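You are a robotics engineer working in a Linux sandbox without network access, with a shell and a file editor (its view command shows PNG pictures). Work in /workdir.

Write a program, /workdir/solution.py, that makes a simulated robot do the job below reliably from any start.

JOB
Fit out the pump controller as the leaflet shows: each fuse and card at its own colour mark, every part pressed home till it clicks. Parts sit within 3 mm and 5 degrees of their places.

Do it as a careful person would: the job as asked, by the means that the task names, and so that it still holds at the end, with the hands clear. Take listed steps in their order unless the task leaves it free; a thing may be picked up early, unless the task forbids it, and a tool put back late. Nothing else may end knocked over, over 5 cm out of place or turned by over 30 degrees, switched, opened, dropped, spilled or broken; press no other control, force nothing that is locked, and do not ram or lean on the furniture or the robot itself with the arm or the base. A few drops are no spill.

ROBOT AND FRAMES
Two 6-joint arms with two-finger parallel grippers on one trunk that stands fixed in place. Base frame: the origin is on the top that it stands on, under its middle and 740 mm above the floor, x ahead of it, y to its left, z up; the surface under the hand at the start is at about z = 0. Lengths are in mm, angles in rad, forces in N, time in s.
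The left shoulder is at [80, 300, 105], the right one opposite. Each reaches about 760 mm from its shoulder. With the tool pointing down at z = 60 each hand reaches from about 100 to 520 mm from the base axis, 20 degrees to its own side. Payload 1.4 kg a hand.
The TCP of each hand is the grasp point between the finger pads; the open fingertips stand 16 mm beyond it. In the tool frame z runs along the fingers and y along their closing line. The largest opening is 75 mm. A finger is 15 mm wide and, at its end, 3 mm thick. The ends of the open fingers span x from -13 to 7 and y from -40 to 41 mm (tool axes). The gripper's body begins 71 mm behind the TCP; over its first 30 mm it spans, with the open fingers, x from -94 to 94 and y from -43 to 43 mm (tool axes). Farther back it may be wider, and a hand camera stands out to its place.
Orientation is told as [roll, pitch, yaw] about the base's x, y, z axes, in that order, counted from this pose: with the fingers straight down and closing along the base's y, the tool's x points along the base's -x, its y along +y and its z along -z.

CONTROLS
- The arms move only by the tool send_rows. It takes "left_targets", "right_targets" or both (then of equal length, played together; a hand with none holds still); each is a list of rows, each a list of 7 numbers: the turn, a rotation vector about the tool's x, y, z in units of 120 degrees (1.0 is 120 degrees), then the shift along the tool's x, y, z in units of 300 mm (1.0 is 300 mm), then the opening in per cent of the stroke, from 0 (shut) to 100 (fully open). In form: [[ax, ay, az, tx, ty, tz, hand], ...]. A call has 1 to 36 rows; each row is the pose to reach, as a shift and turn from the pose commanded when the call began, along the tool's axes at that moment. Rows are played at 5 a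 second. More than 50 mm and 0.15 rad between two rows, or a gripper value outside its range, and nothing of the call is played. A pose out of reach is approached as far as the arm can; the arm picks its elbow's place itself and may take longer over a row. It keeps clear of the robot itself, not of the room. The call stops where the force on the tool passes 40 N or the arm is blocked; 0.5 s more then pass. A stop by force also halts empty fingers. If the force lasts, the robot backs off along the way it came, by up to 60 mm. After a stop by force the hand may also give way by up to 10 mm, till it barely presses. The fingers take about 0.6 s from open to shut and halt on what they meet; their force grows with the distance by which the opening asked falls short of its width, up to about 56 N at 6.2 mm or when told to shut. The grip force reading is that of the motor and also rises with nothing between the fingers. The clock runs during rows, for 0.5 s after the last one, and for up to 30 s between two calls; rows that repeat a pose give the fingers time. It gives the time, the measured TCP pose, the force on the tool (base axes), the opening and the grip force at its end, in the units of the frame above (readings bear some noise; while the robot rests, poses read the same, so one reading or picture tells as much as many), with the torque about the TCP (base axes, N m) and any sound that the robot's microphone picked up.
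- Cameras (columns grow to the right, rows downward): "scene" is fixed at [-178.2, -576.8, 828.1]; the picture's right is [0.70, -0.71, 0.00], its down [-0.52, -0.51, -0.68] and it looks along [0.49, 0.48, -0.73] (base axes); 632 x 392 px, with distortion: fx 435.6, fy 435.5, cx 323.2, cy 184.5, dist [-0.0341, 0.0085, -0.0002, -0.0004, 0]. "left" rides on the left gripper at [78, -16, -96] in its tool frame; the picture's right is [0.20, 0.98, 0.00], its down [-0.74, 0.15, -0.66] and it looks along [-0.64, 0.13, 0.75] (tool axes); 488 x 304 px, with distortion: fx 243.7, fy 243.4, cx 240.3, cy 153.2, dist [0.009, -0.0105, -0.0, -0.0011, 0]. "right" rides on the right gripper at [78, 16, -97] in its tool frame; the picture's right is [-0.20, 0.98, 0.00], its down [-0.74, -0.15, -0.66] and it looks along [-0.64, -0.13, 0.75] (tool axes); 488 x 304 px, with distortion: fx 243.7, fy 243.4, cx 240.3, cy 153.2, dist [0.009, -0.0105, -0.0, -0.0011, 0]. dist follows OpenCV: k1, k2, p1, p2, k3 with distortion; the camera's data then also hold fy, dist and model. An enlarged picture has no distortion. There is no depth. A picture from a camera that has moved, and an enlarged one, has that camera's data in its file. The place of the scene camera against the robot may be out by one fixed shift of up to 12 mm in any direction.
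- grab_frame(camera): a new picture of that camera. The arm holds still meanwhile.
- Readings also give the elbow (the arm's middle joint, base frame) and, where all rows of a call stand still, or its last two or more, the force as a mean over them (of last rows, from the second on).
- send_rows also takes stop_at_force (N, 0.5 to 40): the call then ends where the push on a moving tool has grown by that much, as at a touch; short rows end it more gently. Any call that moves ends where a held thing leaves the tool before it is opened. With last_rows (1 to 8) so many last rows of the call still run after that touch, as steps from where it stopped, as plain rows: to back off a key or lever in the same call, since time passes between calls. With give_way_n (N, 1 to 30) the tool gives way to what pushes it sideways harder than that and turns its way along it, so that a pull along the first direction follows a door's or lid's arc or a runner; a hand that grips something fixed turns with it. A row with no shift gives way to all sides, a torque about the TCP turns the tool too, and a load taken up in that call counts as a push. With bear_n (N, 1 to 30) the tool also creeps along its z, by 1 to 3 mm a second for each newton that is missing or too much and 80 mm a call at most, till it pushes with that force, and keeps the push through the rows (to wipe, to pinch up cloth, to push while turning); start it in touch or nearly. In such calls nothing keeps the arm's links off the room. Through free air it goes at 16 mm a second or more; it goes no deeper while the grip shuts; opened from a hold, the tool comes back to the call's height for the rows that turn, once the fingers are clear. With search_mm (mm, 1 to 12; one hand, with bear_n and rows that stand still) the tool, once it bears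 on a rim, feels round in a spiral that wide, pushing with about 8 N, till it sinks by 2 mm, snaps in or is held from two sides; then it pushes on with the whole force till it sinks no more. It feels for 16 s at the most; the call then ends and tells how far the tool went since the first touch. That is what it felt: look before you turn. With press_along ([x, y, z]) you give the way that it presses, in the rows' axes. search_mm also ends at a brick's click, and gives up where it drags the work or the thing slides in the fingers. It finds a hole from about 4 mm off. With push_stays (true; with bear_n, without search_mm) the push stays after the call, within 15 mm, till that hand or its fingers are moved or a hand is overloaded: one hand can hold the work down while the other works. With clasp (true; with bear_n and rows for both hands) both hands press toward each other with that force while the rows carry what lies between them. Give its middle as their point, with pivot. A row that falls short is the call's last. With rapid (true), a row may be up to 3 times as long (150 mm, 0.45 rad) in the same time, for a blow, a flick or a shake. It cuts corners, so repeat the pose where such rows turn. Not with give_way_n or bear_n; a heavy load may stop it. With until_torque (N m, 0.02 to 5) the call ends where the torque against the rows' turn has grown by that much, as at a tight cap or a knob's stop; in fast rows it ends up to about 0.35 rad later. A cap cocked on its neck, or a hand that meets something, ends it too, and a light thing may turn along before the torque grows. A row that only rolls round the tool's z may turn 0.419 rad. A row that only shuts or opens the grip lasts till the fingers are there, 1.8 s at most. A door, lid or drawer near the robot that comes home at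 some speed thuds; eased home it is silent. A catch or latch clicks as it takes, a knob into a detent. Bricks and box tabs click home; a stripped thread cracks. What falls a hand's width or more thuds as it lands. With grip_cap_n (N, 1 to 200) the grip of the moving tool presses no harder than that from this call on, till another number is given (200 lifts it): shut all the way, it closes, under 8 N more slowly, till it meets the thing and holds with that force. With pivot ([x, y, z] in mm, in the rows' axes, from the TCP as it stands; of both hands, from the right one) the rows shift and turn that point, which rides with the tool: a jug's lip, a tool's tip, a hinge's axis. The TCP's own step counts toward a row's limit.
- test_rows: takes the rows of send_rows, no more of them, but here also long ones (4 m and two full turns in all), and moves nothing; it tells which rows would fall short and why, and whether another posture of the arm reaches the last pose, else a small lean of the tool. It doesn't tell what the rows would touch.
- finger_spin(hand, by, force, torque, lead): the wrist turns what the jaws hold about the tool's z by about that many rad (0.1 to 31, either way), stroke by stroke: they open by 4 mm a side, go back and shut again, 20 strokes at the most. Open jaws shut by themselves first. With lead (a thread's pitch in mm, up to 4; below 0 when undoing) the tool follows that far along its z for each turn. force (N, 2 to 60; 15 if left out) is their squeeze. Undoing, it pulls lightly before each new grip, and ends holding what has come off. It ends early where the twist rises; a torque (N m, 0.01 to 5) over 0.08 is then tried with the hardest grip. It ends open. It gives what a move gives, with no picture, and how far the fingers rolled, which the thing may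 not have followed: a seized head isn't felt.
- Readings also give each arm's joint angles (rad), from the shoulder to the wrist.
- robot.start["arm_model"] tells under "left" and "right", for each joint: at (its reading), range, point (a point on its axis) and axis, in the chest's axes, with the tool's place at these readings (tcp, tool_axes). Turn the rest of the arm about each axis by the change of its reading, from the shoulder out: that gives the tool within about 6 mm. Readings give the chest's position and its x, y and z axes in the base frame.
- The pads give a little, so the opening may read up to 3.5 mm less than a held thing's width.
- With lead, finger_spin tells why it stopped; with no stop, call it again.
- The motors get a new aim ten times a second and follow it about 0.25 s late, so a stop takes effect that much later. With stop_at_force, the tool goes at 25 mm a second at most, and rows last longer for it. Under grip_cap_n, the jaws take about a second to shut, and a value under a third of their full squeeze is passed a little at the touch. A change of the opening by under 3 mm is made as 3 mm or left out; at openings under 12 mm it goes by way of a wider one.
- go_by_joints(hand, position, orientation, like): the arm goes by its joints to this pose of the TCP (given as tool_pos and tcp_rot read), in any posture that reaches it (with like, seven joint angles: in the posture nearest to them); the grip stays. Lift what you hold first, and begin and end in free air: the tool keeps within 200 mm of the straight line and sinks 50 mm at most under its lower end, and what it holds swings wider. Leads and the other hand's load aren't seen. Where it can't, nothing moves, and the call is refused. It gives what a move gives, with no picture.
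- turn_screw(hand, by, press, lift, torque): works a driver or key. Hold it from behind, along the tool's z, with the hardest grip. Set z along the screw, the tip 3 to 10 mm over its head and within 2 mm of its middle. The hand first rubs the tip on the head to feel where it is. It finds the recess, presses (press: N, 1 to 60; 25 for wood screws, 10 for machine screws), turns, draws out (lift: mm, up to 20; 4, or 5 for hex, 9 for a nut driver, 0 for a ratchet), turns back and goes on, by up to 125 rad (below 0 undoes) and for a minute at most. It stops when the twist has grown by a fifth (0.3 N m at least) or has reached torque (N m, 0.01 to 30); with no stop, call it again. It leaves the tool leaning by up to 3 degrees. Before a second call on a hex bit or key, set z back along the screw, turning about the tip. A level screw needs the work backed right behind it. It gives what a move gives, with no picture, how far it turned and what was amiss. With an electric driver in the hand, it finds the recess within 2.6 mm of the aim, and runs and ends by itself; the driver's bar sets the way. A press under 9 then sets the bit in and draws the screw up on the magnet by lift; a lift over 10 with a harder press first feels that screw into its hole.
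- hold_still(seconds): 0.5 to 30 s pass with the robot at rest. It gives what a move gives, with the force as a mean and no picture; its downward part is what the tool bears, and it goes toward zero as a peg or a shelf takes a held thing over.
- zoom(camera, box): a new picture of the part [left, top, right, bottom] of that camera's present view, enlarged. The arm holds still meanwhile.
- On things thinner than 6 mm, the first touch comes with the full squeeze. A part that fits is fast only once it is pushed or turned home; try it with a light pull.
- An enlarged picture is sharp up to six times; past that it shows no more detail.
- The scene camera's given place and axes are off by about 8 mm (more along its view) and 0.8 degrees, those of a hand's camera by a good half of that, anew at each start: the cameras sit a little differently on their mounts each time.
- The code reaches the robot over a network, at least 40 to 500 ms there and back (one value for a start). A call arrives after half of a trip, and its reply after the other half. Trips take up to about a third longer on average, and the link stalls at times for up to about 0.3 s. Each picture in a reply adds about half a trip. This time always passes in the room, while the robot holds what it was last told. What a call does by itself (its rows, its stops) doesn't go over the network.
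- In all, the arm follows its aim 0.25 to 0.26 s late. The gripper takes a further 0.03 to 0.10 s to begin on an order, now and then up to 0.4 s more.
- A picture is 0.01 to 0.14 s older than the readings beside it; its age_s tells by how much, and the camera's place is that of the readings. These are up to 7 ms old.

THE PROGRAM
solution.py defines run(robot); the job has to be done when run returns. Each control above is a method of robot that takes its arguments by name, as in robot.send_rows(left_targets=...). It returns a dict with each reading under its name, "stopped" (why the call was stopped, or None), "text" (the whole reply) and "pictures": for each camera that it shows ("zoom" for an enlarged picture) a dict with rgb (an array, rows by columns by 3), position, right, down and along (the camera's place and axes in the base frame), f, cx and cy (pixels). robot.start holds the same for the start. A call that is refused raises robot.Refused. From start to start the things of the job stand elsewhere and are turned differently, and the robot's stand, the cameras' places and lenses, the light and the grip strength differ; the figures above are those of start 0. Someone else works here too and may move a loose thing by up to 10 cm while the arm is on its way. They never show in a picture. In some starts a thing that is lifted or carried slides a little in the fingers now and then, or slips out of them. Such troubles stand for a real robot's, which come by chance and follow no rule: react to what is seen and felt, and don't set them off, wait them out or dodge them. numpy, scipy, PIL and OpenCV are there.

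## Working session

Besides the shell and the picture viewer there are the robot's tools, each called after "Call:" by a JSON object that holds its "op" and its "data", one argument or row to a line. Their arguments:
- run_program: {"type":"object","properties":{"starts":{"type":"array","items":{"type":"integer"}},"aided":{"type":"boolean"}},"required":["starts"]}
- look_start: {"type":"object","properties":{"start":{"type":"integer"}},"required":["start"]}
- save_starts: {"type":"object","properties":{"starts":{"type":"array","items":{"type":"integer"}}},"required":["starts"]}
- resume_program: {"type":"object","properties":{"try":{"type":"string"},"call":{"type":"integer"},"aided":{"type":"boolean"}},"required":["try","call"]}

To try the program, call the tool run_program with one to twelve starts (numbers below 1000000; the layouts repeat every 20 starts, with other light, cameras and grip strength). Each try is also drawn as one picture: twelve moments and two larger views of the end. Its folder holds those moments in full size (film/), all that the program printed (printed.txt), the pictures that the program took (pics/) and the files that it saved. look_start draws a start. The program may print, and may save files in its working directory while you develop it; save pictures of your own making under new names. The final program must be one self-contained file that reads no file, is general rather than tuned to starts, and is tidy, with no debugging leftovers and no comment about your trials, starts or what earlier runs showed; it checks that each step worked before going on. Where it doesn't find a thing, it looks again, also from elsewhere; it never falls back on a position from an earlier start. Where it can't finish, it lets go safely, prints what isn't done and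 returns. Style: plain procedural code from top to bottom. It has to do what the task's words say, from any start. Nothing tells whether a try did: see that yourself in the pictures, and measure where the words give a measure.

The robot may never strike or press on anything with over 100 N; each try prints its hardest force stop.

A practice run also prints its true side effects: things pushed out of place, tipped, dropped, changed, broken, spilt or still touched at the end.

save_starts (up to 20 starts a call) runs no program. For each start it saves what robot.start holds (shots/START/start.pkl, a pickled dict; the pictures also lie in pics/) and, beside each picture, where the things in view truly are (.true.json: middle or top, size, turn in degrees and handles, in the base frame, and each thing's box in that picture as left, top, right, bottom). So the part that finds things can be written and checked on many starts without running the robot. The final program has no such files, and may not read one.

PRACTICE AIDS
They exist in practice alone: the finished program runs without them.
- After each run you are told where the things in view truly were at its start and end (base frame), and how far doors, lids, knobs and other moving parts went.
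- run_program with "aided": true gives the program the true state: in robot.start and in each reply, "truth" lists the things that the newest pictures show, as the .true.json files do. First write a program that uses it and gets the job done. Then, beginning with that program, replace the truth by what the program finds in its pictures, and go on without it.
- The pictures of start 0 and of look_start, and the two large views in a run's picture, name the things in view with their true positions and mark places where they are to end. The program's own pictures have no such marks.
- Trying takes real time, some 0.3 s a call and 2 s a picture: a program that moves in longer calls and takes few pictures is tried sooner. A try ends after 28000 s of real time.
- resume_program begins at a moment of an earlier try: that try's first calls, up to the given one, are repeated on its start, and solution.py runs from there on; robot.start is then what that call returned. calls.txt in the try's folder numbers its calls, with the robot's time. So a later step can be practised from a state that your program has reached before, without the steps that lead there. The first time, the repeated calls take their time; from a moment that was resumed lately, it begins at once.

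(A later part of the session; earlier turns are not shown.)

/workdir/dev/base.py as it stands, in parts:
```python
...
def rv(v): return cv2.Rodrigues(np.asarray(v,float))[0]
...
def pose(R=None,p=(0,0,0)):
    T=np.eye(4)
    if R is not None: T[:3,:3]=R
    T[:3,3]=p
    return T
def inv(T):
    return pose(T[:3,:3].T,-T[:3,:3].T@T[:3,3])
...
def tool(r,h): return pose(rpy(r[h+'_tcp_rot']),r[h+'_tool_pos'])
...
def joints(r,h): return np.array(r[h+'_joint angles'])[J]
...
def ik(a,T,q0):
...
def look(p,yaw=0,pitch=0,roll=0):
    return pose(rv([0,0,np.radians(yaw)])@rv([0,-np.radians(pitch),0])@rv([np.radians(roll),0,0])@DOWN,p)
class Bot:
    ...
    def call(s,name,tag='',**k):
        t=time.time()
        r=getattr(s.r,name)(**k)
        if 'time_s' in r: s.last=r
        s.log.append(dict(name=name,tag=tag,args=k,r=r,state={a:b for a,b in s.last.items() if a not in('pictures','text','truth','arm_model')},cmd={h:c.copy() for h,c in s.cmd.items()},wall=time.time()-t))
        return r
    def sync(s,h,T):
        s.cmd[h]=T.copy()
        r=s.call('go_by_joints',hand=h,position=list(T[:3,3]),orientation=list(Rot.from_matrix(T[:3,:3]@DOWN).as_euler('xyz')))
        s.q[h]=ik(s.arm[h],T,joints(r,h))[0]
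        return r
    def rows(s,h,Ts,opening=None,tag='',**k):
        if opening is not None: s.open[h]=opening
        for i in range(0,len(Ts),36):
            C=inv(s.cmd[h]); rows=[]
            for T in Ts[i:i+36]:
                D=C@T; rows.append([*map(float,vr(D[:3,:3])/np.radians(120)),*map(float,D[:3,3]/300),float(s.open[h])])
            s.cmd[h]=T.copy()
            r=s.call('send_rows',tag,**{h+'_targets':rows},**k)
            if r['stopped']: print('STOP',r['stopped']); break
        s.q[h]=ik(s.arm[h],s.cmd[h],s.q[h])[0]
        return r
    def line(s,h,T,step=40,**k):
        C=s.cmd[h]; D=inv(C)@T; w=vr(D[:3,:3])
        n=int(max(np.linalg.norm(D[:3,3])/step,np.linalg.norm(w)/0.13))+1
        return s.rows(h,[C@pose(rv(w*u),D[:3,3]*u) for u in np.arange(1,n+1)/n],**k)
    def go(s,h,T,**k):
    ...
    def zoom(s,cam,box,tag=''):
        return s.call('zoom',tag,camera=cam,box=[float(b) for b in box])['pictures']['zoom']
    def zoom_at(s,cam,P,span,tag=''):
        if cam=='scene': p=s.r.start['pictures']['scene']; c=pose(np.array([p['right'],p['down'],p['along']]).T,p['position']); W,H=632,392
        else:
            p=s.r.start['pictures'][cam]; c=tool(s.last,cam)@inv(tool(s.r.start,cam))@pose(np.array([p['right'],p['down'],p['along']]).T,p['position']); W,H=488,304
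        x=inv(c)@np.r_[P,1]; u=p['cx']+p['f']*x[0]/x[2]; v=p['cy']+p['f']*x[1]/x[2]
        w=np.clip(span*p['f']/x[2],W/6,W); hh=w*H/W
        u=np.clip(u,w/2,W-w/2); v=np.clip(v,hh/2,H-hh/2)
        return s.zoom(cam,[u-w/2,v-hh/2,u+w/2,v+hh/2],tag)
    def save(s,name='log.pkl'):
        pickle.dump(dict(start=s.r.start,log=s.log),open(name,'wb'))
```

View /workdir/runs/006_start1/film.png

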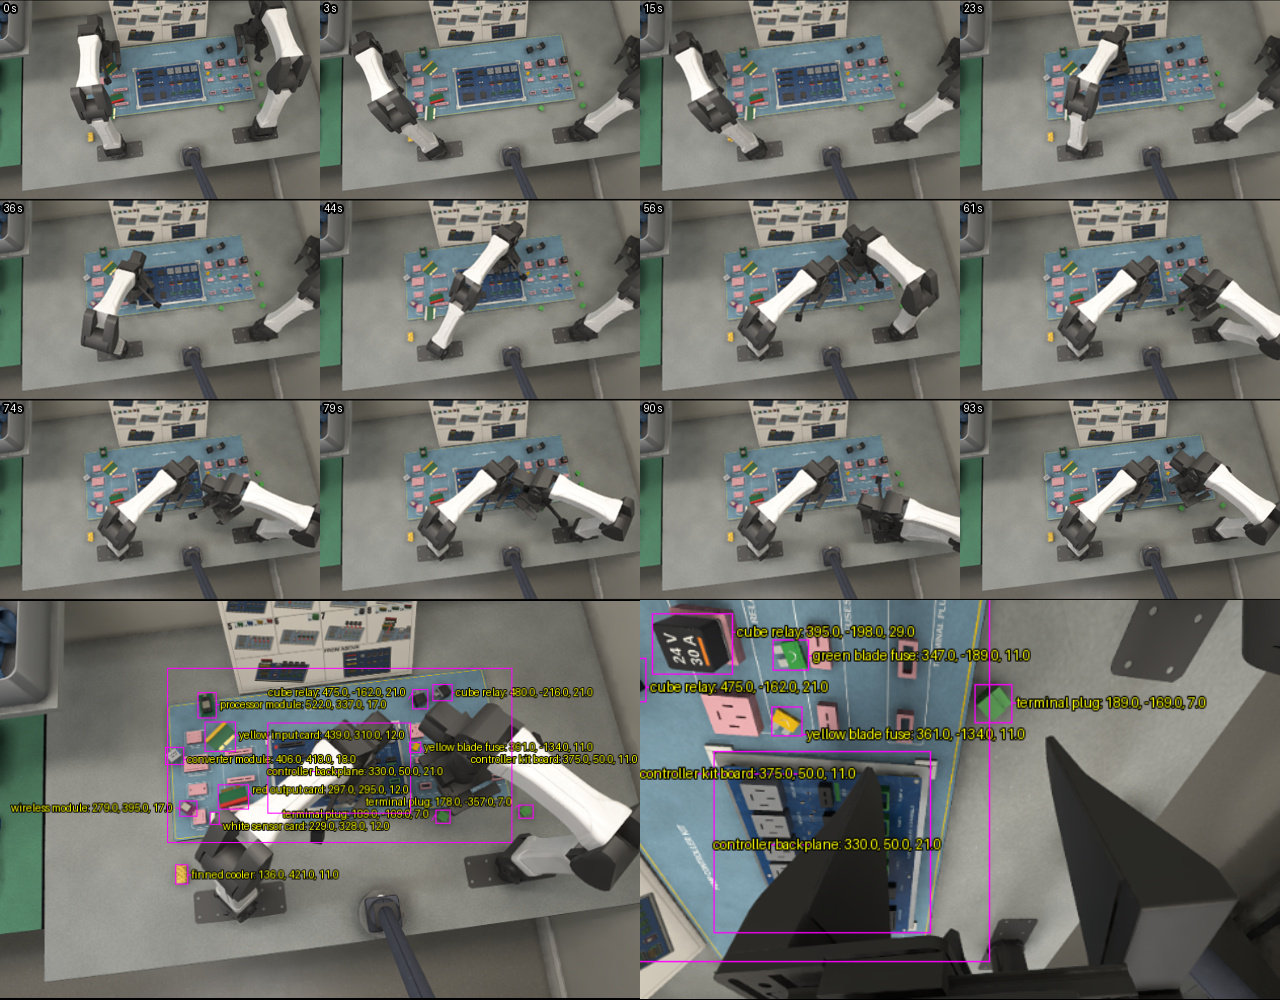

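```bash
cd /workdir; cat > /tmp/a.py <<'EOF'
import sys; sys.path.insert(0,'/workdir/dev')
from base import *
np.set_printoptions(precision=1,suppress=True,linewidth=200)
import glob,json
seen={}
for f in glob.glob('shots/*/pics/*.true.json')+glob.glob('runs/*/pics/*.true.json'):
    for t in json.load(open(f))['things']:
        if t['name'] not in seen: seen[t['name']]=t
print([(k,v['size']) for k,v in seen.items()])
for s in (7,1,3,17):
    d=pickle.load(open(f'runs/006_start{s}/log.pkl','rb'))
    for e in d['log'][:2]: print(s,e['state']['left_tool_pos'],e['state']['right_tool_pos'],e['r']['stopped'],[k for k in e['r'] if 'leant' in k])
    for e in d['log']:
        for t in e['r'].get('truth',[]):
            if 'controller' in t['name'] and t['name'] not in seen: seen[t['name']]=1; print(t)
ims=[]
for s in (2,14,16,6,18,47):
    im=cv2.imread(f'shots/{s}/pics/000_scene.png'); 
    for x in range(0,632,100): cv2.line(im,(x,0),(x,6),(0,0,255))
    for y in range(0,392,100): cv2.line(im,(0,y),(6,y),(0,0,255))
    ims.append(im)
cv2.imwrite('v/a.png',np.vstack([np.hstack(ims[i:i+2]) for i in range(0,6,2)]))
EOF
python3 /tmp/a.py
```

```text
[('converter module', [32.0, 25.0, 20.0]), ('wireless module', [25.0, 34.0, 16.0]), ('processor module', [56.0, 34.0, 18.0]), ('finned cooler', [38.0, 22.0, 21.0]), ('red blade fuse', [19.0, 5.0, 19.0]), ('yellow blade fuse', [19.0, 5.0, 19.0]), ('blue blade fuse', [19.0, 5.0, 19.0]), ('green blade fuse', [19.0, 5.0, 19.0]), ('terminal plug', [20.0, 14.0, 23.0]), ('cube relay', [26.0, 26.0, 37.0]), ('red output card', [64.0, 12.0, 44.0]), ('white sensor card', [64.0, 12.0, 44.0])]
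7 [396.9, 296.6, 111.5] [129.8, -602.1, 129.2] None []
7 [392.8, 334.2, 110.8] [129.4, -601.6, 129.2] stopped (left hand): the arm was blocked (forearm on something outside); the commanded pose is now the measured one ['the left forearm leant on something, up to 26 N']
1 [396.9, 297.1, 112.3] [291.8, -528.2, 124.2] stopped (right hand): the arm was blocked; the commanded pose is now the measured one ['the right forearm leant on something, up to 112 N']
1 [361.3, 432.1, 115.0] [292.9, -526.5, 124.8] stopped (left hand): the force on the tool passed its limit at 40 N (the readings are from after the stop); the commanded pose is now the measured one ['the left forearm leant on something, up to 46 N']
3 [397.8, 296.3, 114.6] [135.4, -602.5, 128.7] stopped (right hand): the arm was blocked; the commanded pose is now the measured one ['the right forearm leant on something, up to 22 N']
3 [393.8, 340.4, 114.7] [135.4, -602.3, 128.9] stopped (left hand): the arm was blocked (forearm on something outside); the commanded pose is now the measured one ['the left forearm leant on something, up to 28 N']
17 [398.0, 296.9, 107.2] [129.2, -601.5, 128.8] None []
17 [391.6, 347.9, 108.2] [128.3, -601.5, 128.4] stopped (left hand): the arm was blocked (forearm on something outside); the commanded pose is now the measured one ['the left forearm leant on something, up to 49 N']
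```

View /workdir/v/a.png

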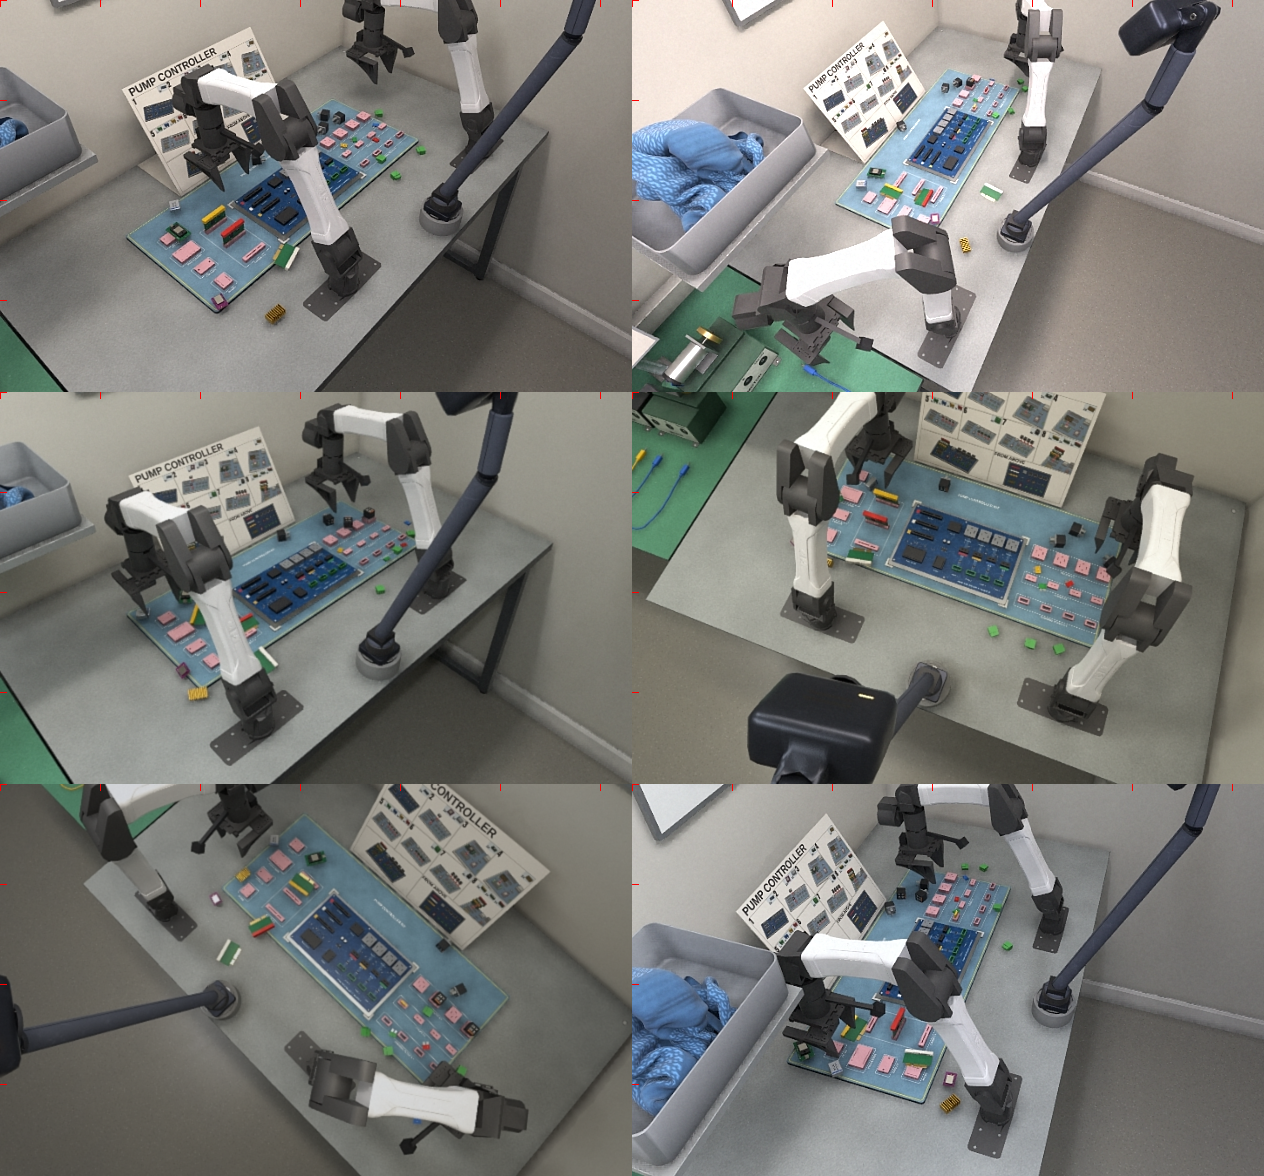

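```bash
cd /workdir; cat > /tmp/a.py <<'EOF'
import sys; sys.path.insert(0,'/workdir/dev')
from base import *
np.set_printoptions(precision=0,suppress=True,linewidth=200)
import glob,json
ym={2:100,16:-50,14:-250,47:-50,1:50,18:-150,6:50}
def ray(s,u,v):
    c=json.load(open(f'shots/{s}/pics/000_scene.json'))
    K=np.array([[c['f'],0,c['cx']],[0,c['fy'],c['cy']],[0,0,1]])
    x=cv2.undistortPoints(np.array([[[u,v]]],float),K,np.array(c['dist']))[0,0]
    d=x[0]*np.array(c['right'])+x[1]*np.array(c['down'])+np.array(c['along'])
    return np.array(c['position'])-[0,ym[s],0],d/np.linalg.norm(d)
def tri(name,*obs):
    A=0;b=0;R=[ray(*o) for o in obs]
    for o,d in R:
        M=np.eye(3)-np.outer(d,d);A=A+M;b=b+M@o
    P=np.linalg.solve(A,b); print(name,P,[round(np.linalg.norm(np.cross(P-o,d))) for o,d in R])
def onz(name,s,u,v,z=0):
    o,d=ray(s,u,v); print(name,o+d*(z-o[2])/d[2])
tri('shelf',(2,95,152),(16,93,135),(14,194,146),(1,57,105))
tri('bin',(2,78,120),(16,72,95),(14,174,125),(47,143,182))
tri('leafTL',(2,122,88),(14,172,92),(16,129,78),(47,104,128))
tri('leafTR',(2,250,27),(14,252,22),(16,262,34),(18,549,88),(47,195,30))
onz('leafBL',2,179,195);onz('leafBR',18,463,166)
onz('table near right',2,548,132);onz('',16,552,152);onz('',14,469,64);onz('far right',14,307,27);onz('',6,612,112);onz('',6,14,205);onz('',18,85,98)
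onz('mat',2,127,237);onz('mat',2,216,310);onz('mat',2,417,143);onz('mat',18,508,212);onz('mat',18,306,30)
onz('lamp',2,441,217,20);onz('lamp',18,220,217,20);onz('lamp',14,383,237,20)
ym2=dict(ym)
for k in ym: ym[k]=0
tri('lamp elbow',(2,573,35),(14,523,105),(16,490,82),(47,563,43))
tri('lamp foot',(2,444,190),(14,384,222),(16,378,245),(47,422,207))
ims=[]
for s in (20,21,27,47):
    ims.append(cv2.imread(f'shots/{s}/pics/000_scene.png'))
cv2.imwrite('v/a.png',cv2.resize(np.hstack(ims[:3]),None,fx=.7,fy=.7))
EOF
python3 /tmp/a.py
```

```text
shelf [399. 447. 370.] [30, 6, 22, 9]
bin [366. 477. 481.] [28, 11, 8, 9]
leafTL [611. 273. 338.] [26, 6, 10, 19]
leafTR [ 699. -211.  267.] [35, 11, 17, 15, 25]
leafBL [556. 252.   0.]
leafBR [ 548. -231.    0.]
table near right [ -62. -622.    0.]
 [ -41. -667.   -0.]
 [ -51. -746.    0.]
far right [ 734. -702.    0.]
 [ 754. -661.    0.]
 [-57. 710.   0.]
 [-63. 678.   0.]
mat [536. 424.   0.]
mat [219. 424.   0.]
mat [ 206. -326.    0.]
mat [ 538. -404.    0.]
mat [536. 372.   0.]
lamp [ -8. -97.  20.]
lamp [-18. 140.  20.]
lamp [-12. 248.  20.]
lamp elbow [-169.   18.  569.] [10, 6, 3, 9]
lamp foot [ -8.  26. 128.] [3, 7, 8, 1]
```

View /workdir/v/a.png

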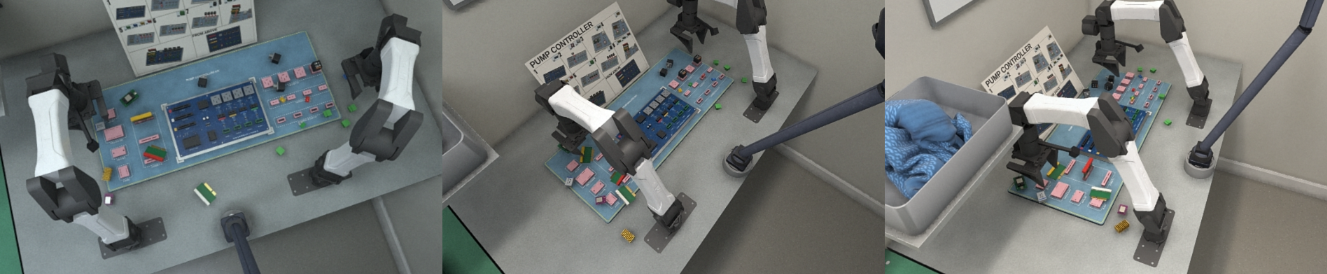

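```bash
cd /workdir && python3 - <<'EOF'
s=open('dev/base.py').read()
s=s.replace("if r['stopped']: print('STOP',r['stopped']); break","if r['stopped']: print('STOP',r['stopped']); s.cmd[h]=tool(r,h); break")
s=s.replace("        s.q[h]=ik(s.arm[h],T,joints(r,h))[0]\n","        if r['stopped']: print('STOP',r['stopped']); s.cmd[h]=tool(r,h)\n        s.q[h]=ik(s.arm[h],s.cmd[h],joints(r,h))[0]\n")
open('dev/base.py','w').write(s)
EOF
cat > solution.py <<'EOF'
import sys; sys.path.insert(0,'/workdir/dev')
from base import *
def run(robot):
    b=Bot(robot)
    t0=time.time()
    try:
        b.sync('right',look([330,-300,120])); b.sync('left',look([330,300,120]))
        th={t['name']:t for t in robot.start['truth']}
        ym={-242:-50,-254:50}.get(th['yellow blade fuse']['centre'][1],{-134:50,-241:-50}.get(th['yellow blade fuse']['centre'][1]))
        print(ym)
        b.go('right',look([150,-480,150],-60)); b.go('left',look([170,470,150],60))
        for x in (260,340,420,500):
            for y in range(-360,361,90):
                b.zoom_at('scene',[x,y+ym,15],150,'tile')
        things=b.call('grab_frame','clear',camera='scene')['truth']
        for t in things:
            b.zoom_at('scene',t['centre'],50,'part:'+t['name'])
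        b.go('right',look([300,-300,120]))
        h='right'
        for yaw,pitch,roll in [(0,0,0),(90,0,0),(0,90,0),(0,90,90),(0,90,-90)]:
            T=look([400 if pitch else 330,-150,200 if pitch else 120],yaw,pitch)@pose(rv([0,0,np.radians(roll)]))
            if b.go(h,T):
                b.zoom_at('scene',(T@[-10,0,-70,1])[:3],420,'grip')
                b.zoom_at('scene',(T@[-10,0,-30,1])[:3],200,'gripz')
        b.go('right',look([300,-300,120])); b.go('right',look([150,-480,150],-60))
        h='left'
        b.go(h,look([300,300,120]))
        seen=set()
        for t in things:
            P=np.array(t['centre']); s=1
            if P[1]<0 or 'controller' in t['name']: continue
            az=np.degrees(np.arctan2(P[1]-300*s,P[0]-60)); rad=np.hypot(P[1]-300*s,P[0]-60)
            if rad<170: continue
            for dy in (-60,0,60):
                T=look(P*[1,1,0]+[0,0,75],az+dy)
                T=T@pose(p=[35,0,0])
                if (T@[-60,0,0,1])[1]>ym+350 and (T@[-100,0,0,1])[0]>360: continue
                if b.go(h,T): 
                    b.zoom_at(h,P,max(t['size'])*1.6*1.6,'near:'+t['name']); b.zoom(h,[0,0,488,304],'full')
            b.go(h,look([300,300*s,120]))
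        print('end',time.time()-t0,time.ctime())
    finally:
        b.save()
EOF
```

```text
(no output)
```

Call:
{"op": "run_program", "data": {
  "starts": [7,1,3,17],
  "aided": true
}}

```text
start 7: the program ran to its end; ended at 59 s after 84 calls; force stops 0; side effects: none; picture: runs/007_start7/film.png
truly, at the start (base frame, mm): converter module middle [419.0, 322.0, 18.0], turned -46.0 degrees; wireless module middle [175.0, 263.0, 8.0], turned -174.0 degrees; processor module middle [512.0, 297.0, 17.0], turned -45.0 degrees; red blade fuse middle [345.0, -322.0, 11.0], turned 100.0 degrees; yellow blade fuse middle [325.0, -242.0, 20.0], turned -90.0 degrees; blue blade fuse middle [356.0, -424.0, 11.0], turned -42.0 degrees; green blade fuse middle [330.0, -267.0, 11.0], turned 53.0 degrees; terminal plug middle [159.0, -178.0, 7.0], turned -29.0 degrees; terminal plug middle [224.0, -317.0, 15.0], turned -89.0 degrees; terminal plug middle [373.0, -482.0, 7.0], turned 21.0 degrees; terminal plug middle [316.0, -500.0, 7.0], turned 160.0 degrees; cube relay middle [511.0, -209.0, 21.0], turned 155.0 degrees; cube relay middle [446.0, -297.0, 21.0], turned -142.0 degrees; cube relay middle [511.0, -290.0, 21.0], turned -122.0 degrees; cube relay middle [464.0, -343.0, 21.0], turned 82.0 degrees; red output card middle [331.0, 172.0, 32.0], turned -90.0 degrees
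truly, at the end (base frame, mm): converter module middle [419.0, 322.0, 18.0], turned -46.0 degrees; wireless module middle [175.0, 263.0, 8.0], turned -174.0 degrees; processor module middle [512.0, 297.0, 17.0], turned -45.0 degrees; finned cooler middle [156.0, 321.0, 11.0], turned 60.0 degrees; red blade fuse middle [345.0, -322.0, 11.0], turned 100.0 degrees; yellow blade fuse middle [325.0, -242.0, 20.0], turned -90.0 degrees; blue blade fuse middle [356.0, -424.0, 11.0], turned -42.0 degrees; green blade fuse middle [330.0, -267.0, 11.0], turned 53.0 degrees; terminal plug middle [159.0, -178.0, 7.0], turned -29.0 degrees; terminal plug middle [224.0, -317.0, 15.0], turned -89.0 degrees; terminal plug middle [373.0, -482.0, 7.0], turned 21.0 degrees; terminal plug middle [316.0, -500.0, 7.0], turned 160.0 degrees; cube relay middle [511.0, -209.0, 21.0], turned 155.0 degrees; cube relay middle [446.0, -297.0, 21.0], turned -142.0 degrees; cube relay middle [511.0, -290.0, 21.0], turned -122.0 degrees; cube relay middle [464.0, -343.0, 21.0], turned 82.0 degrees
-50
end 146.88978338241577 Sat Dec 26 05:16:37 2026

start 1: the program ran to its end; ended at 75 s after 107 calls; force stops 0; side effects: none; picture: runs/007_start1/film.png
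truly, at the start (base frame, mm): converter module middle [406.0, 418.0, 18.0], turned 123.0 degrees; processor module middle [522.0, 337.0, 17.0], turned -175.0 degrees; finned cooler middle [136.0, 421.0, 11.0], turned 1.0 degrees; red blade fuse middle [325.0, -254.0, 20.0], turned -90.0 degrees; yellow blade fuse middle [361.0, -134.0, 11.0], turned -35.0 degrees; blue blade fuse middle [280.0, -273.0, 11.0], turned 47.0 degrees; green blade fuse middle [347.0, -189.0, 11.0], turned -78.0 degrees; terminal plug middle [189.0, -169.0, 7.0], turned 139.0 degrees; terminal plug middle [277.0, -373.0, 7.0], turned -103.0 degrees; terminal plug middle [178.0, -357.0, 7.0], turned 28.0 degrees; terminal plug middle [332.0, -368.0, 7.0], turned -61.0 degrees; cube relay middle [475.0, -162.0, 21.0], turned 111.0 degrees; cube relay middle [395.0, -198.0, 29.0], turned -90.0 degrees; cube relay middle [480.0, -216.0, 21.0], turned 149.0 degrees; cube relay middle [395.0, -308.0, 29.0], turned -90.0 degrees; red output card middle [297.0, 295.0, 12.0], turned -80.0 degrees
truly, at the end (base frame, mm): converter module middle [406.0, 418.0, 18.0], turned 123.0 degrees; wireless module middle [279.0, 395.0, 17.0], turned 140.0 degrees; processor module middle [522.0, 337.0, 17.0], turned -175.0 degrees; finned cooler middle [136.0, 421.0, 11.0], turned 1.0 degrees; red blade fuse middle [325.0, -254.0, 20.0], turned -90.0 degrees; yellow blade fuse middle [361.0, -134.0, 11.0], turned -35.0 degrees; blue blade fuse middle [280.0, -273.0, 11.0], turned 47.0 degrees; green blade fuse middle [347.0, -189.0, 11.0], turned -78.0 degrees; terminal plug middle [189.0, -169.0, 7.0], turned 139.0 degrees; terminal plug middle [277.0, -373.0, 7.0], turned -103.0 degrees; terminal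 plug middle [178.0, -357.0, 7.0], turned 28.0 degrees; terminal plug middle [332.0, -368.0, 7.0], turned -61.0 degrees; cube relay middle [475.0, -162.0, 21.0], turned 111.0 degrees; cube relay middle [395.0, -198.0, 29.0], turned -90.0 degrees; cube relay middle [480.0, -216.0, 21.0], turned 149.0 degrees; cube relay middle [395.0, -308.0, 29.0], turned -90.0 degrees
50
end 177.53714060783386 Sat Dec 26 05:17:05 2026

start 3: the program ran to its end; ended at 83 s after 104 calls; force stops 0; side effects: none; picture: runs/007_start3/film.png
truly, at the start (base frame, mm): converter module middle [372.0, 334.0, 18.0], turned 162.0 degrees; wireless module middle [257.0, 326.0, 16.0], turned 109.0 degrees; processor module middle [520.0, 213.0, 17.0], turned 137.0 degrees; finned cooler middle [295.0, 265.0, 19.0], turned 101.0 degrees; red blade fuse middle [242.0, -344.0, 11.0], turned -128.0 degrees; yellow blade fuse middle [356.0, -241.0, 11.0], turned 119.0 degrees; blue blade fuse middle [339.0, -445.0, 6.0], turned 43.0 degrees; green blade fuse middle [296.0, -273.0, 11.0], turned -72.0 degrees; terminal plug middle [219.0, -236.0, 15.0], turned -171.0 degrees; terminal plug middle [197.0, -371.0, 12.0], turned -89.0 degrees; terminal plug middle [298.0, -382.0, 15.0], turned 86.0 degrees; terminal plug middle [187.0, -418.0, 7.0], turned 50.0 degrees; cube relay middle [456.0, -154.0, 21.0], turned 145.0 degrees; cube relay middle [420.0, -278.0, 23.0], turned 0.0 degrees; cube relay middle [516.0, -276.0, 21.0], turned 114.0 degrees; cube relay middle [395.0, -408.0, 29.0], turned -90.0 degrees
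truly, at the end (base frame, mm): converter module middle [372.0, 334.0, 18.0], turned 162.0 degrees; wireless module middle [257.0, 326.0, 16.0], turned 109.0 degrees; processor module middle [520.0, 213.0, 17.0], turned 137.0 degrees; finned cooler middle [295.0, 265.0, 19.0], turned 101.0 degrees; red blade fuse middle [242.0, -344.0, 11.0], turned -128.0 degrees; blue blade fuse middle [339.0, -445.0, 6.0], turned 43.0 degrees; green blade fuse middle [296.0, -273.0, 11.0], turned -72.0 degrees; terminal plug middle [219.0, -236.0, 15.0], turned -171.0 degrees; terminal plug middle [197.0, -371.0, 12.0], turned -89.0 degrees; terminal plug middle [298.0, -382.0, 15.0], turned 86.0 degrees; terminal plug middle [187.0, -418.0, 7.0], turned 50.0 degrees; cube relay middle [456.0, -154.0, 21.0], turned 145.0 degrees; cube relay middle [420.0, -278.0, 23.0], turned 0.0 degrees; cube relay middle [516.0, -276.0, 21.0], turned 114.0 degrees; cube relay middle [395.0, -408.0, 29.0], turned -90.0 degrees; red output card middle [336.0, 227.0, 16.0], turned -16.0 degrees
-50
STOP stopped in row 5 (left hand): the arm was blocked (forearm on something outside); the commanded pose is now the measured one
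unreachable left [485.60967239 219.50425761  75.        ] [0.19 0.92 0.69 1.53 1.57 0.  ]
end 193.82512402534485 Sat Dec 26 05:17:24 2026

start 17: the program ran to its end; ended at 62 s after 85 calls; force stops 0; side effects: none; picture: runs/007_start17/film.png
truly, at the start (base frame, mm): converter module middle [390.0, 359.0, 10.0], turned 38.0 degrees; wireless module middle [161.0, 262.0, 8.0], turned -171.0 degrees; processor module middle [535.0, 214.0, 17.0], turned 32.0 degrees; finned cooler middle [318.0, 327.0, 19.0], turned -148.0 degrees; red blade fuse middle [293.0, -327.0, 11.0], turned -152.0 degrees; yellow blade fuse middle [325.0, -242.0, 20.0], turned -90.0 degrees; green blade fuse middle [325.0, -298.0, 20.0], turned -90.0 degrees; terminal plug middle [179.0, -235.0, 7.0], turned 23.0 degrees; terminal plug middle [158.0, -274.0, 7.0], turned 117.0 degrees; terminal plug middle [375.0, -454.0, 7.0], turned -59.0 degrees; cube relay middle [478.0, -253.0, 21.0], turned -139.0 degrees; cube relay middle [395.0, -298.0, 29.0], turned -90.0 degrees; cube relay middle [510.0, -299.0, 21.0], turned -177.0 degrees; cube relay middle [447.0, -329.0, 21.0], turned -145.0 degrees; red output card middle [281.0, 155.0, 19.0], turned 11.0 degrees; white sensor card middle [125.0, 41.0, 4.0], turned 106.0 degrees
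truly, at the end (base frame, mm): converter module middle [390.0, 359.0, 10.0], turned 38.0 degrees; wireless module middle [161.0, 262.0, 8.0], turned -171.0 degrees; processor module middle [535.0, 214.0, 17.0], turned 32.0 degrees; finned cooler middle [318.0, 327.0, 19.0], turned -148.0 degrees; red blade fuse middle [293.0, -327.0, 11.0], turned -152.0 degrees; yellow blade fuse middle [325.0, -242.0, 20.0], turned -90.0 degrees; blue blade fuse middle [294.0, -474.0, 3.0], turned -171.0 degrees; green blade fuse middle [325.0, -298.0, 20.0], turned -90.0 degrees; terminal plug middle [179.0, -235.0, 7.0], turned 23.0 degrees; terminal plug middle [158.0, -274.0, 7.0], turned 117.0 degrees; terminal plug middle [164.0, -332.0, 7.0], turned 121.0 degrees; terminal plug middle [375.0, -454.0, 7.0], turned -59.0 degrees; cube relay middle [478.0, -253.0, 21.0], turned -139.0 degrees; cube relay middle [395.0, -298.0, 29.0], turned -90.0 degrees; cube relay middle [510.0, -299.0, 21.0], turned -177.0 degrees; cube relay middle [447.0, -329.0, 21.0], turned -145.0 degrees
-50
STOP stopped in row 4 (left hand): the arm was blocked (forearm on something outside); the commanded pose is now the measured one
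unreachable left [523.1800337  246.94371559  75.        ] [ 0.2   1.03  0.48  1.63  1.57 -1.03]
unreachable left [500.55992226 220.23546671  75.        ] [ 0.18  1.16  0.21  1.76  1.57 -0.  ]
unreachable left [512.37988856 187.29175112  75.        ] [0.16 1.03 0.48 1.63 1.57 1.03]
end 148.45655632019043 Sat Dec 26 05:16:36 2026
```

```bash
cd /workdir; cat >> dev/base.py <<'EOF'
def logs(run):
    import glob
    return {int(f.split('start')[1].split('/')[0]):pickle.load(open(f,'rb')) for f in sorted(glob.glob(f'/workdir/runs/{run}_start*/log.pkl'))}
def sheet(name,items,cols=4,size=None,square=False):
    ims=[]
    for lab,im in items:
        im=im[:,:,::-1].copy(); h,w=im.shape[:2]
        if square: im=im[:,(w-h)//2:(w+h)//2]
        im=cv2.resize(im,size or items[0][1].shape[1::-1],interpolation=cv2.INTER_AREA)
        cv2.putText(im,str(lab),(3,15),0,.5,(0,255,255),1); ims.append(im)
    while len(ims)%cols: ims.append(ims[0]*0)
    cv2.imwrite(name,np.vstack([np.hstack(ims[i:i+cols]) for i in range(0,len(ims),cols)]))
def pics(run,sel):
    return [(f'{s}/{i}',e['r']['pictures']['zoom']['rgb']) for s,d in logs(run).items() for i,e in enumerate(d['log']) if e['name']=='zoom' and sel(e['tag'],s)]
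EOF
cat > /tmp/a.py <<'EOF'
import sys; sys.path.insert(0,'/workdir/dev')
from base import *
for s,d in logs('007').items():
    for e in d['log']:
        if e['r'].get('stopped'): print(s,e['state']['left_tool_pos'],e['state']['left_tcp_rot'],e['state']['left_joint angles'],[k for k in e['r'] if 'leant' in k])
sheet('v/a.png',pics('007',lambda t,s:t=='grip' and s in(3,17))+pics('007',lambda t,s:t=='grip' and s in(1,))[:2],3,(500,310))
sheet('v/b.png',pics('007',lambda t,s:t.startswith('near') and 'card' not in t),6,(250,250),True)
EOF
python3 /tmp/a.py
```

```text
17 [309.4, 353.7, 125.6] [0.01, 0.002, 0.217] [-0.208, 0.103, 0.0, 1.716, 1.325, 1.581, 0.009] ['the left forearm leant on something, up to 13 N']
3 [301.1, 350.1, 128.0] [0.0, 0.016, 0.215] [-0.206, 0.084, 0.0, 1.73, 1.344, 1.571, 0.007] ['the left forearm leant on something, up to 37 N']
```

View /workdir/v/a.png

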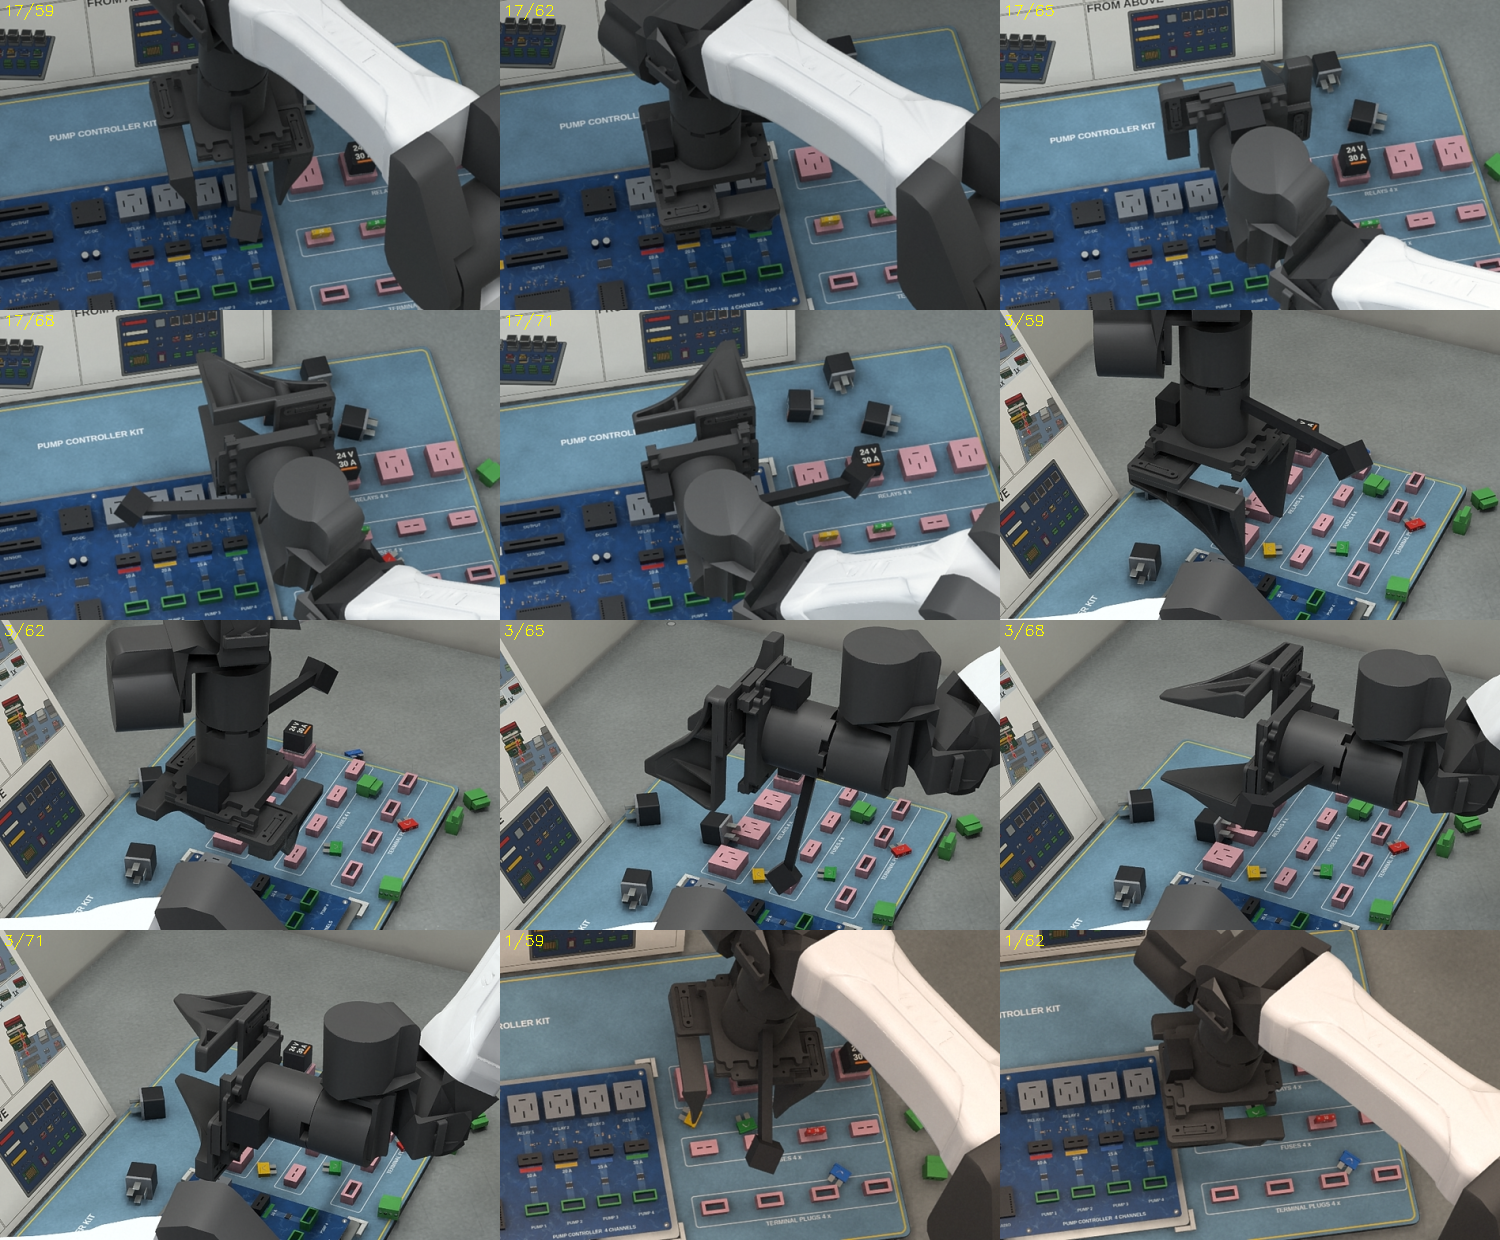

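View /workdir/v/b.png

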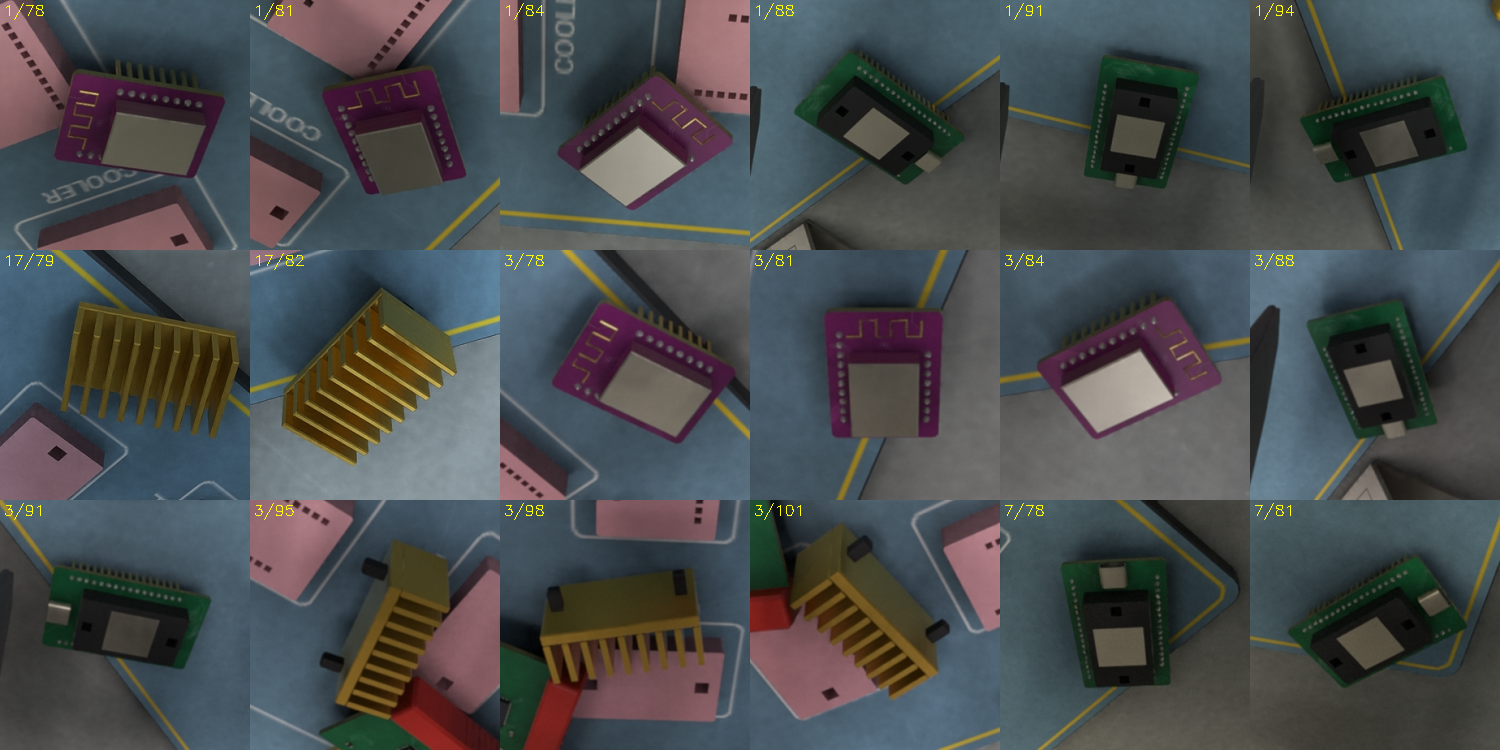

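```bash
cd /workdir
cat > /tmp/a.py <<'EOF'
import sys; sys.path.insert(0,'/workdir/dev')
from base import *
def P_of(p):
    R=np.array([p['right'],p['down'],p['along']]); K=np.array([[p['f'],0,p['cx']],[0,p['f'],p['cy']],[0,0,1]])
    return K@np.c_[R,-R@p['position']]
L=logs('007')
d=L[1]; ym=50
S=2.0
out=np.zeros((int(380*S),int(860*S),3),np.float32); W=np.zeros(out.shape[:2],np.float32)
A=np.array([[0,-1/S,560],[-1/S,0,ym+430],[0,0,8],[0,0,1]])
for e in d['log']:
    if e['tag']=='tile':
        p=e['r']['pictures']['zoom']; H=P_of(p)@A
        w=np.outer(np.hanning(389),np.hanning(632)).astype(np.float32)+1e-4
        ww=cv2.warpPerspective(w,H,out.shape[1::-1],flags=cv2.WARP_INVERSE_MAP|cv2.INTER_LINEAR)
        out+=cv2.warpPerspective(p['rgb'].astype(np.float32),H,out.shape[1::-1],flags=cv2.WARP_INVERSE_MAP|cv2.INTER_LINEAR,borderMode=cv2.BORDER_REPLICATE)*ww[...,None]; W+=ww
cv2.imwrite('v/a.png',(out/(W[...,None]+1e-9))[:,:,::-1])
EOF
python3 /tmp/a.py
```

```text
[ WARN:0@1.111] global loadsave.cpp:1063 imwrite_ Unsupported depth image for selected encoder is fallbacked to CV_8U.
```

View /workdir/v/a.png

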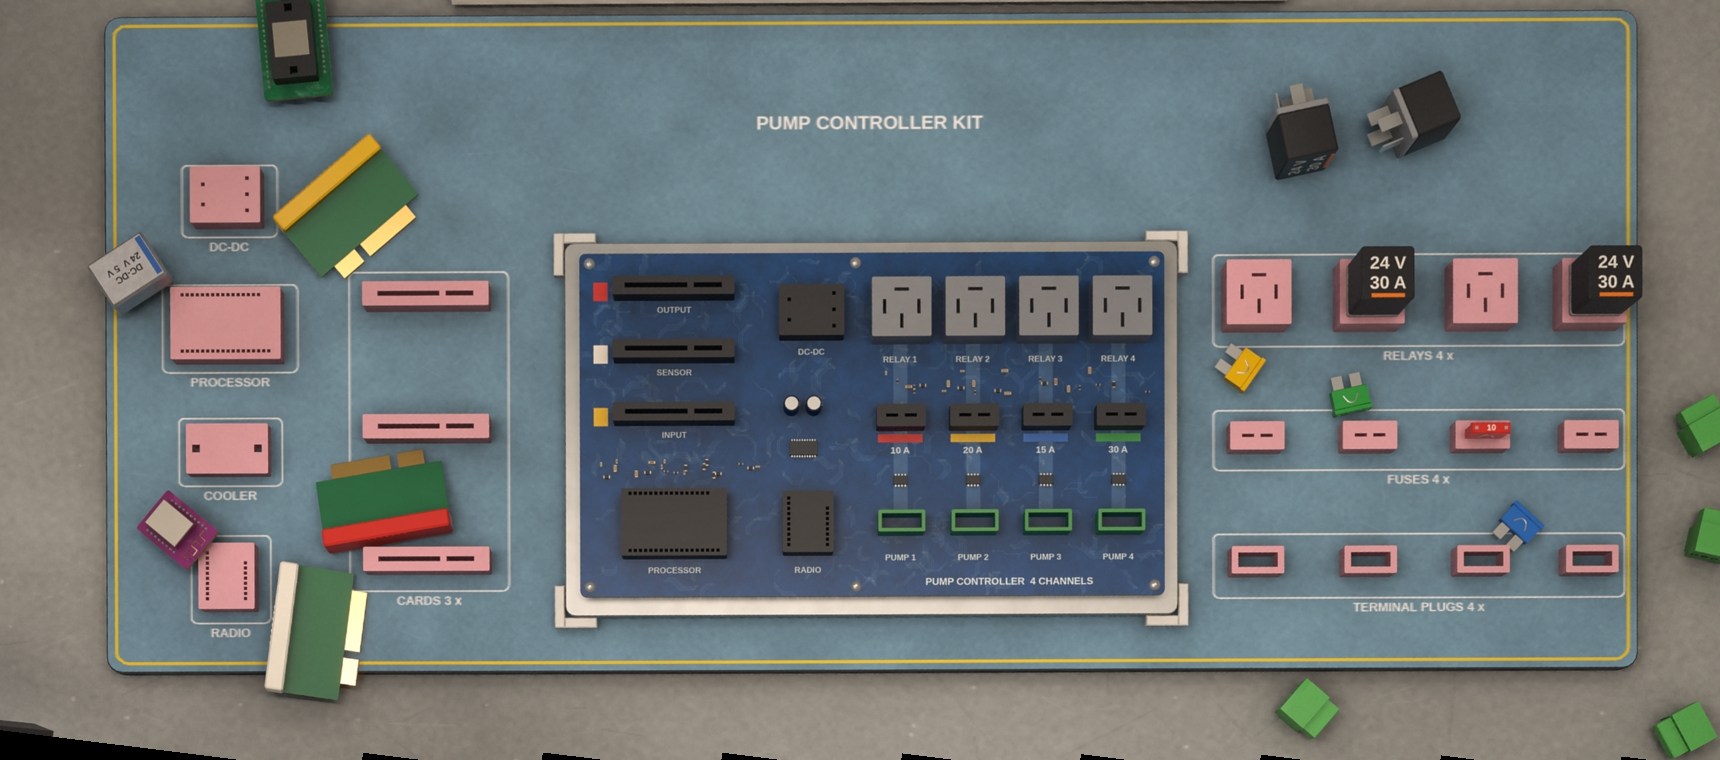

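```bash
cd /workdir; cat > /tmp/a.py <<'EOF'
import sys; sys.path.insert(0,'/workdir/dev')
from base import *
from scipy.optimize import least_squares
np.set_printoptions(precision=2,suppress=True,linewidth=200)
L=logs('007'); YM={1:50,3:-50,7:-50,17:-50}
cams={}
for s,d in L.items():
    obs=[]
    for e in d['log']:
        if e['tag'].startswith('part') or e['tag']=='tile':
            p=e['r']['pictures']['zoom']
            for t in e['r']['truth']:
                if 'controller' in t['name'] and s==1 and len(obs)<400 and e['tag']=='tile' and 0: print(t)
                b=t.get('box')
                if b and b[0]>3 and b[1]>3 and b[2]<628 and b[3]<385 and 'controller' not in t['name']:
                    obs.append((*(np.array(t['centre'])-[330,YM[s],0]),((b[0]+b[2])/2-p['cx'])/p['f'],((b[1]+b[3])/2-p['cy'])/p['f']))
    obs=np.array(obs)
    C0=pose(np.array([p['right'],p['down'],p['along']]).T,p['position']-[330,YM[s],0])
    def cam(x): return C0@pose(rv(x[:3]),x[3:])
    def res(x):
        X=(inv(cam(x))@np.c_[obs[:,:3],np.ones(len(obs))].T).T
        return ((X[:,:2]/X[:,2:3]-obs[:,3:])*1000).ravel()
    r=least_squares(res,np.zeros(6),loss='soft_l1',f_scale=.5); print(s,len(obs),r.x*[57,57,57,1,1,1],np.median(np.abs(res(r.x))))
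    cams[s]=cam(r.x)
pickle.dump(cams,open('dev/scams.pkl','wb'))
seen=set()
for s,d in L.items():
  for e in d['log']:
    for t in e['r'].get('truth',[]):
        if ('controller' in t['name'] or 'card' in t['name']) and t['name'] not in seen: print(t); seen.add(t['name'])
def ortho(s,x1,y1,w,h,z,S):
    out=np.zeros((int(h*S),int(w*S),3),np.float32); W=np.zeros(out.shape[:2],np.float32)
    A=np.array([[0,-1/S,x1],[-1/S,0,y1],[0,0,z],[0,0,1]])
    for e in L[s]['log']:
        if e['tag']=='tile':
            p=e['r']['pictures']['zoom']; H=np.array([[p['f'],0,p['cx']],[0,p['f'],p['cy']],[0,0,1]])@inv(cams[s])[:3]@A
            w=np.outer(np.hanning(389),np.hanning(632)).astype(np.float32)+1e-4
            ww=cv2.warpPerspective(w,H,out.shape[1::-1],flags=cv2.WARP_INVERSE_MAP|cv2.INTER_LINEAR)
            out+=cv2.warpPerspective(p['rgb'].astype(np.float32),H,out.shape[1::-1],flags=cv2.WARP_INVERSE_MAP|cv2.INTER_CUBIC,borderMode=cv2.BORDER_REPLICATE)*ww[...,None]; W+=ww
    return np.clip(out/(W[...,None]+1e-9)*1.3,0,255)[:,:,::-1].astype(np.uint8).copy()
cv2.imwrite('v/a.png',ortho(1,100,160,320,200,26,5))
EOF
python3 /tmp/a.py
```

```text
Traceback (most recent call last):
  File "/tmp/a.py", line 23, in <module>
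    r=least_squares(res,np.zeros(6),loss='soft_l1',f_scale=.5); print(s,len(obs),r.x*[57,57,57,1,1,1],np.median(np.abs(res(r.x))))
  File "/tmp/a.py", line 21, in res
    X=(inv(cam(x))@np.c_[obs[:,:3],np.ones(len(obs))].T).T
                         ~~~^^^^^^
IndexError: too many indices for array: array is 1-dimensional, but 2 were indexed
```

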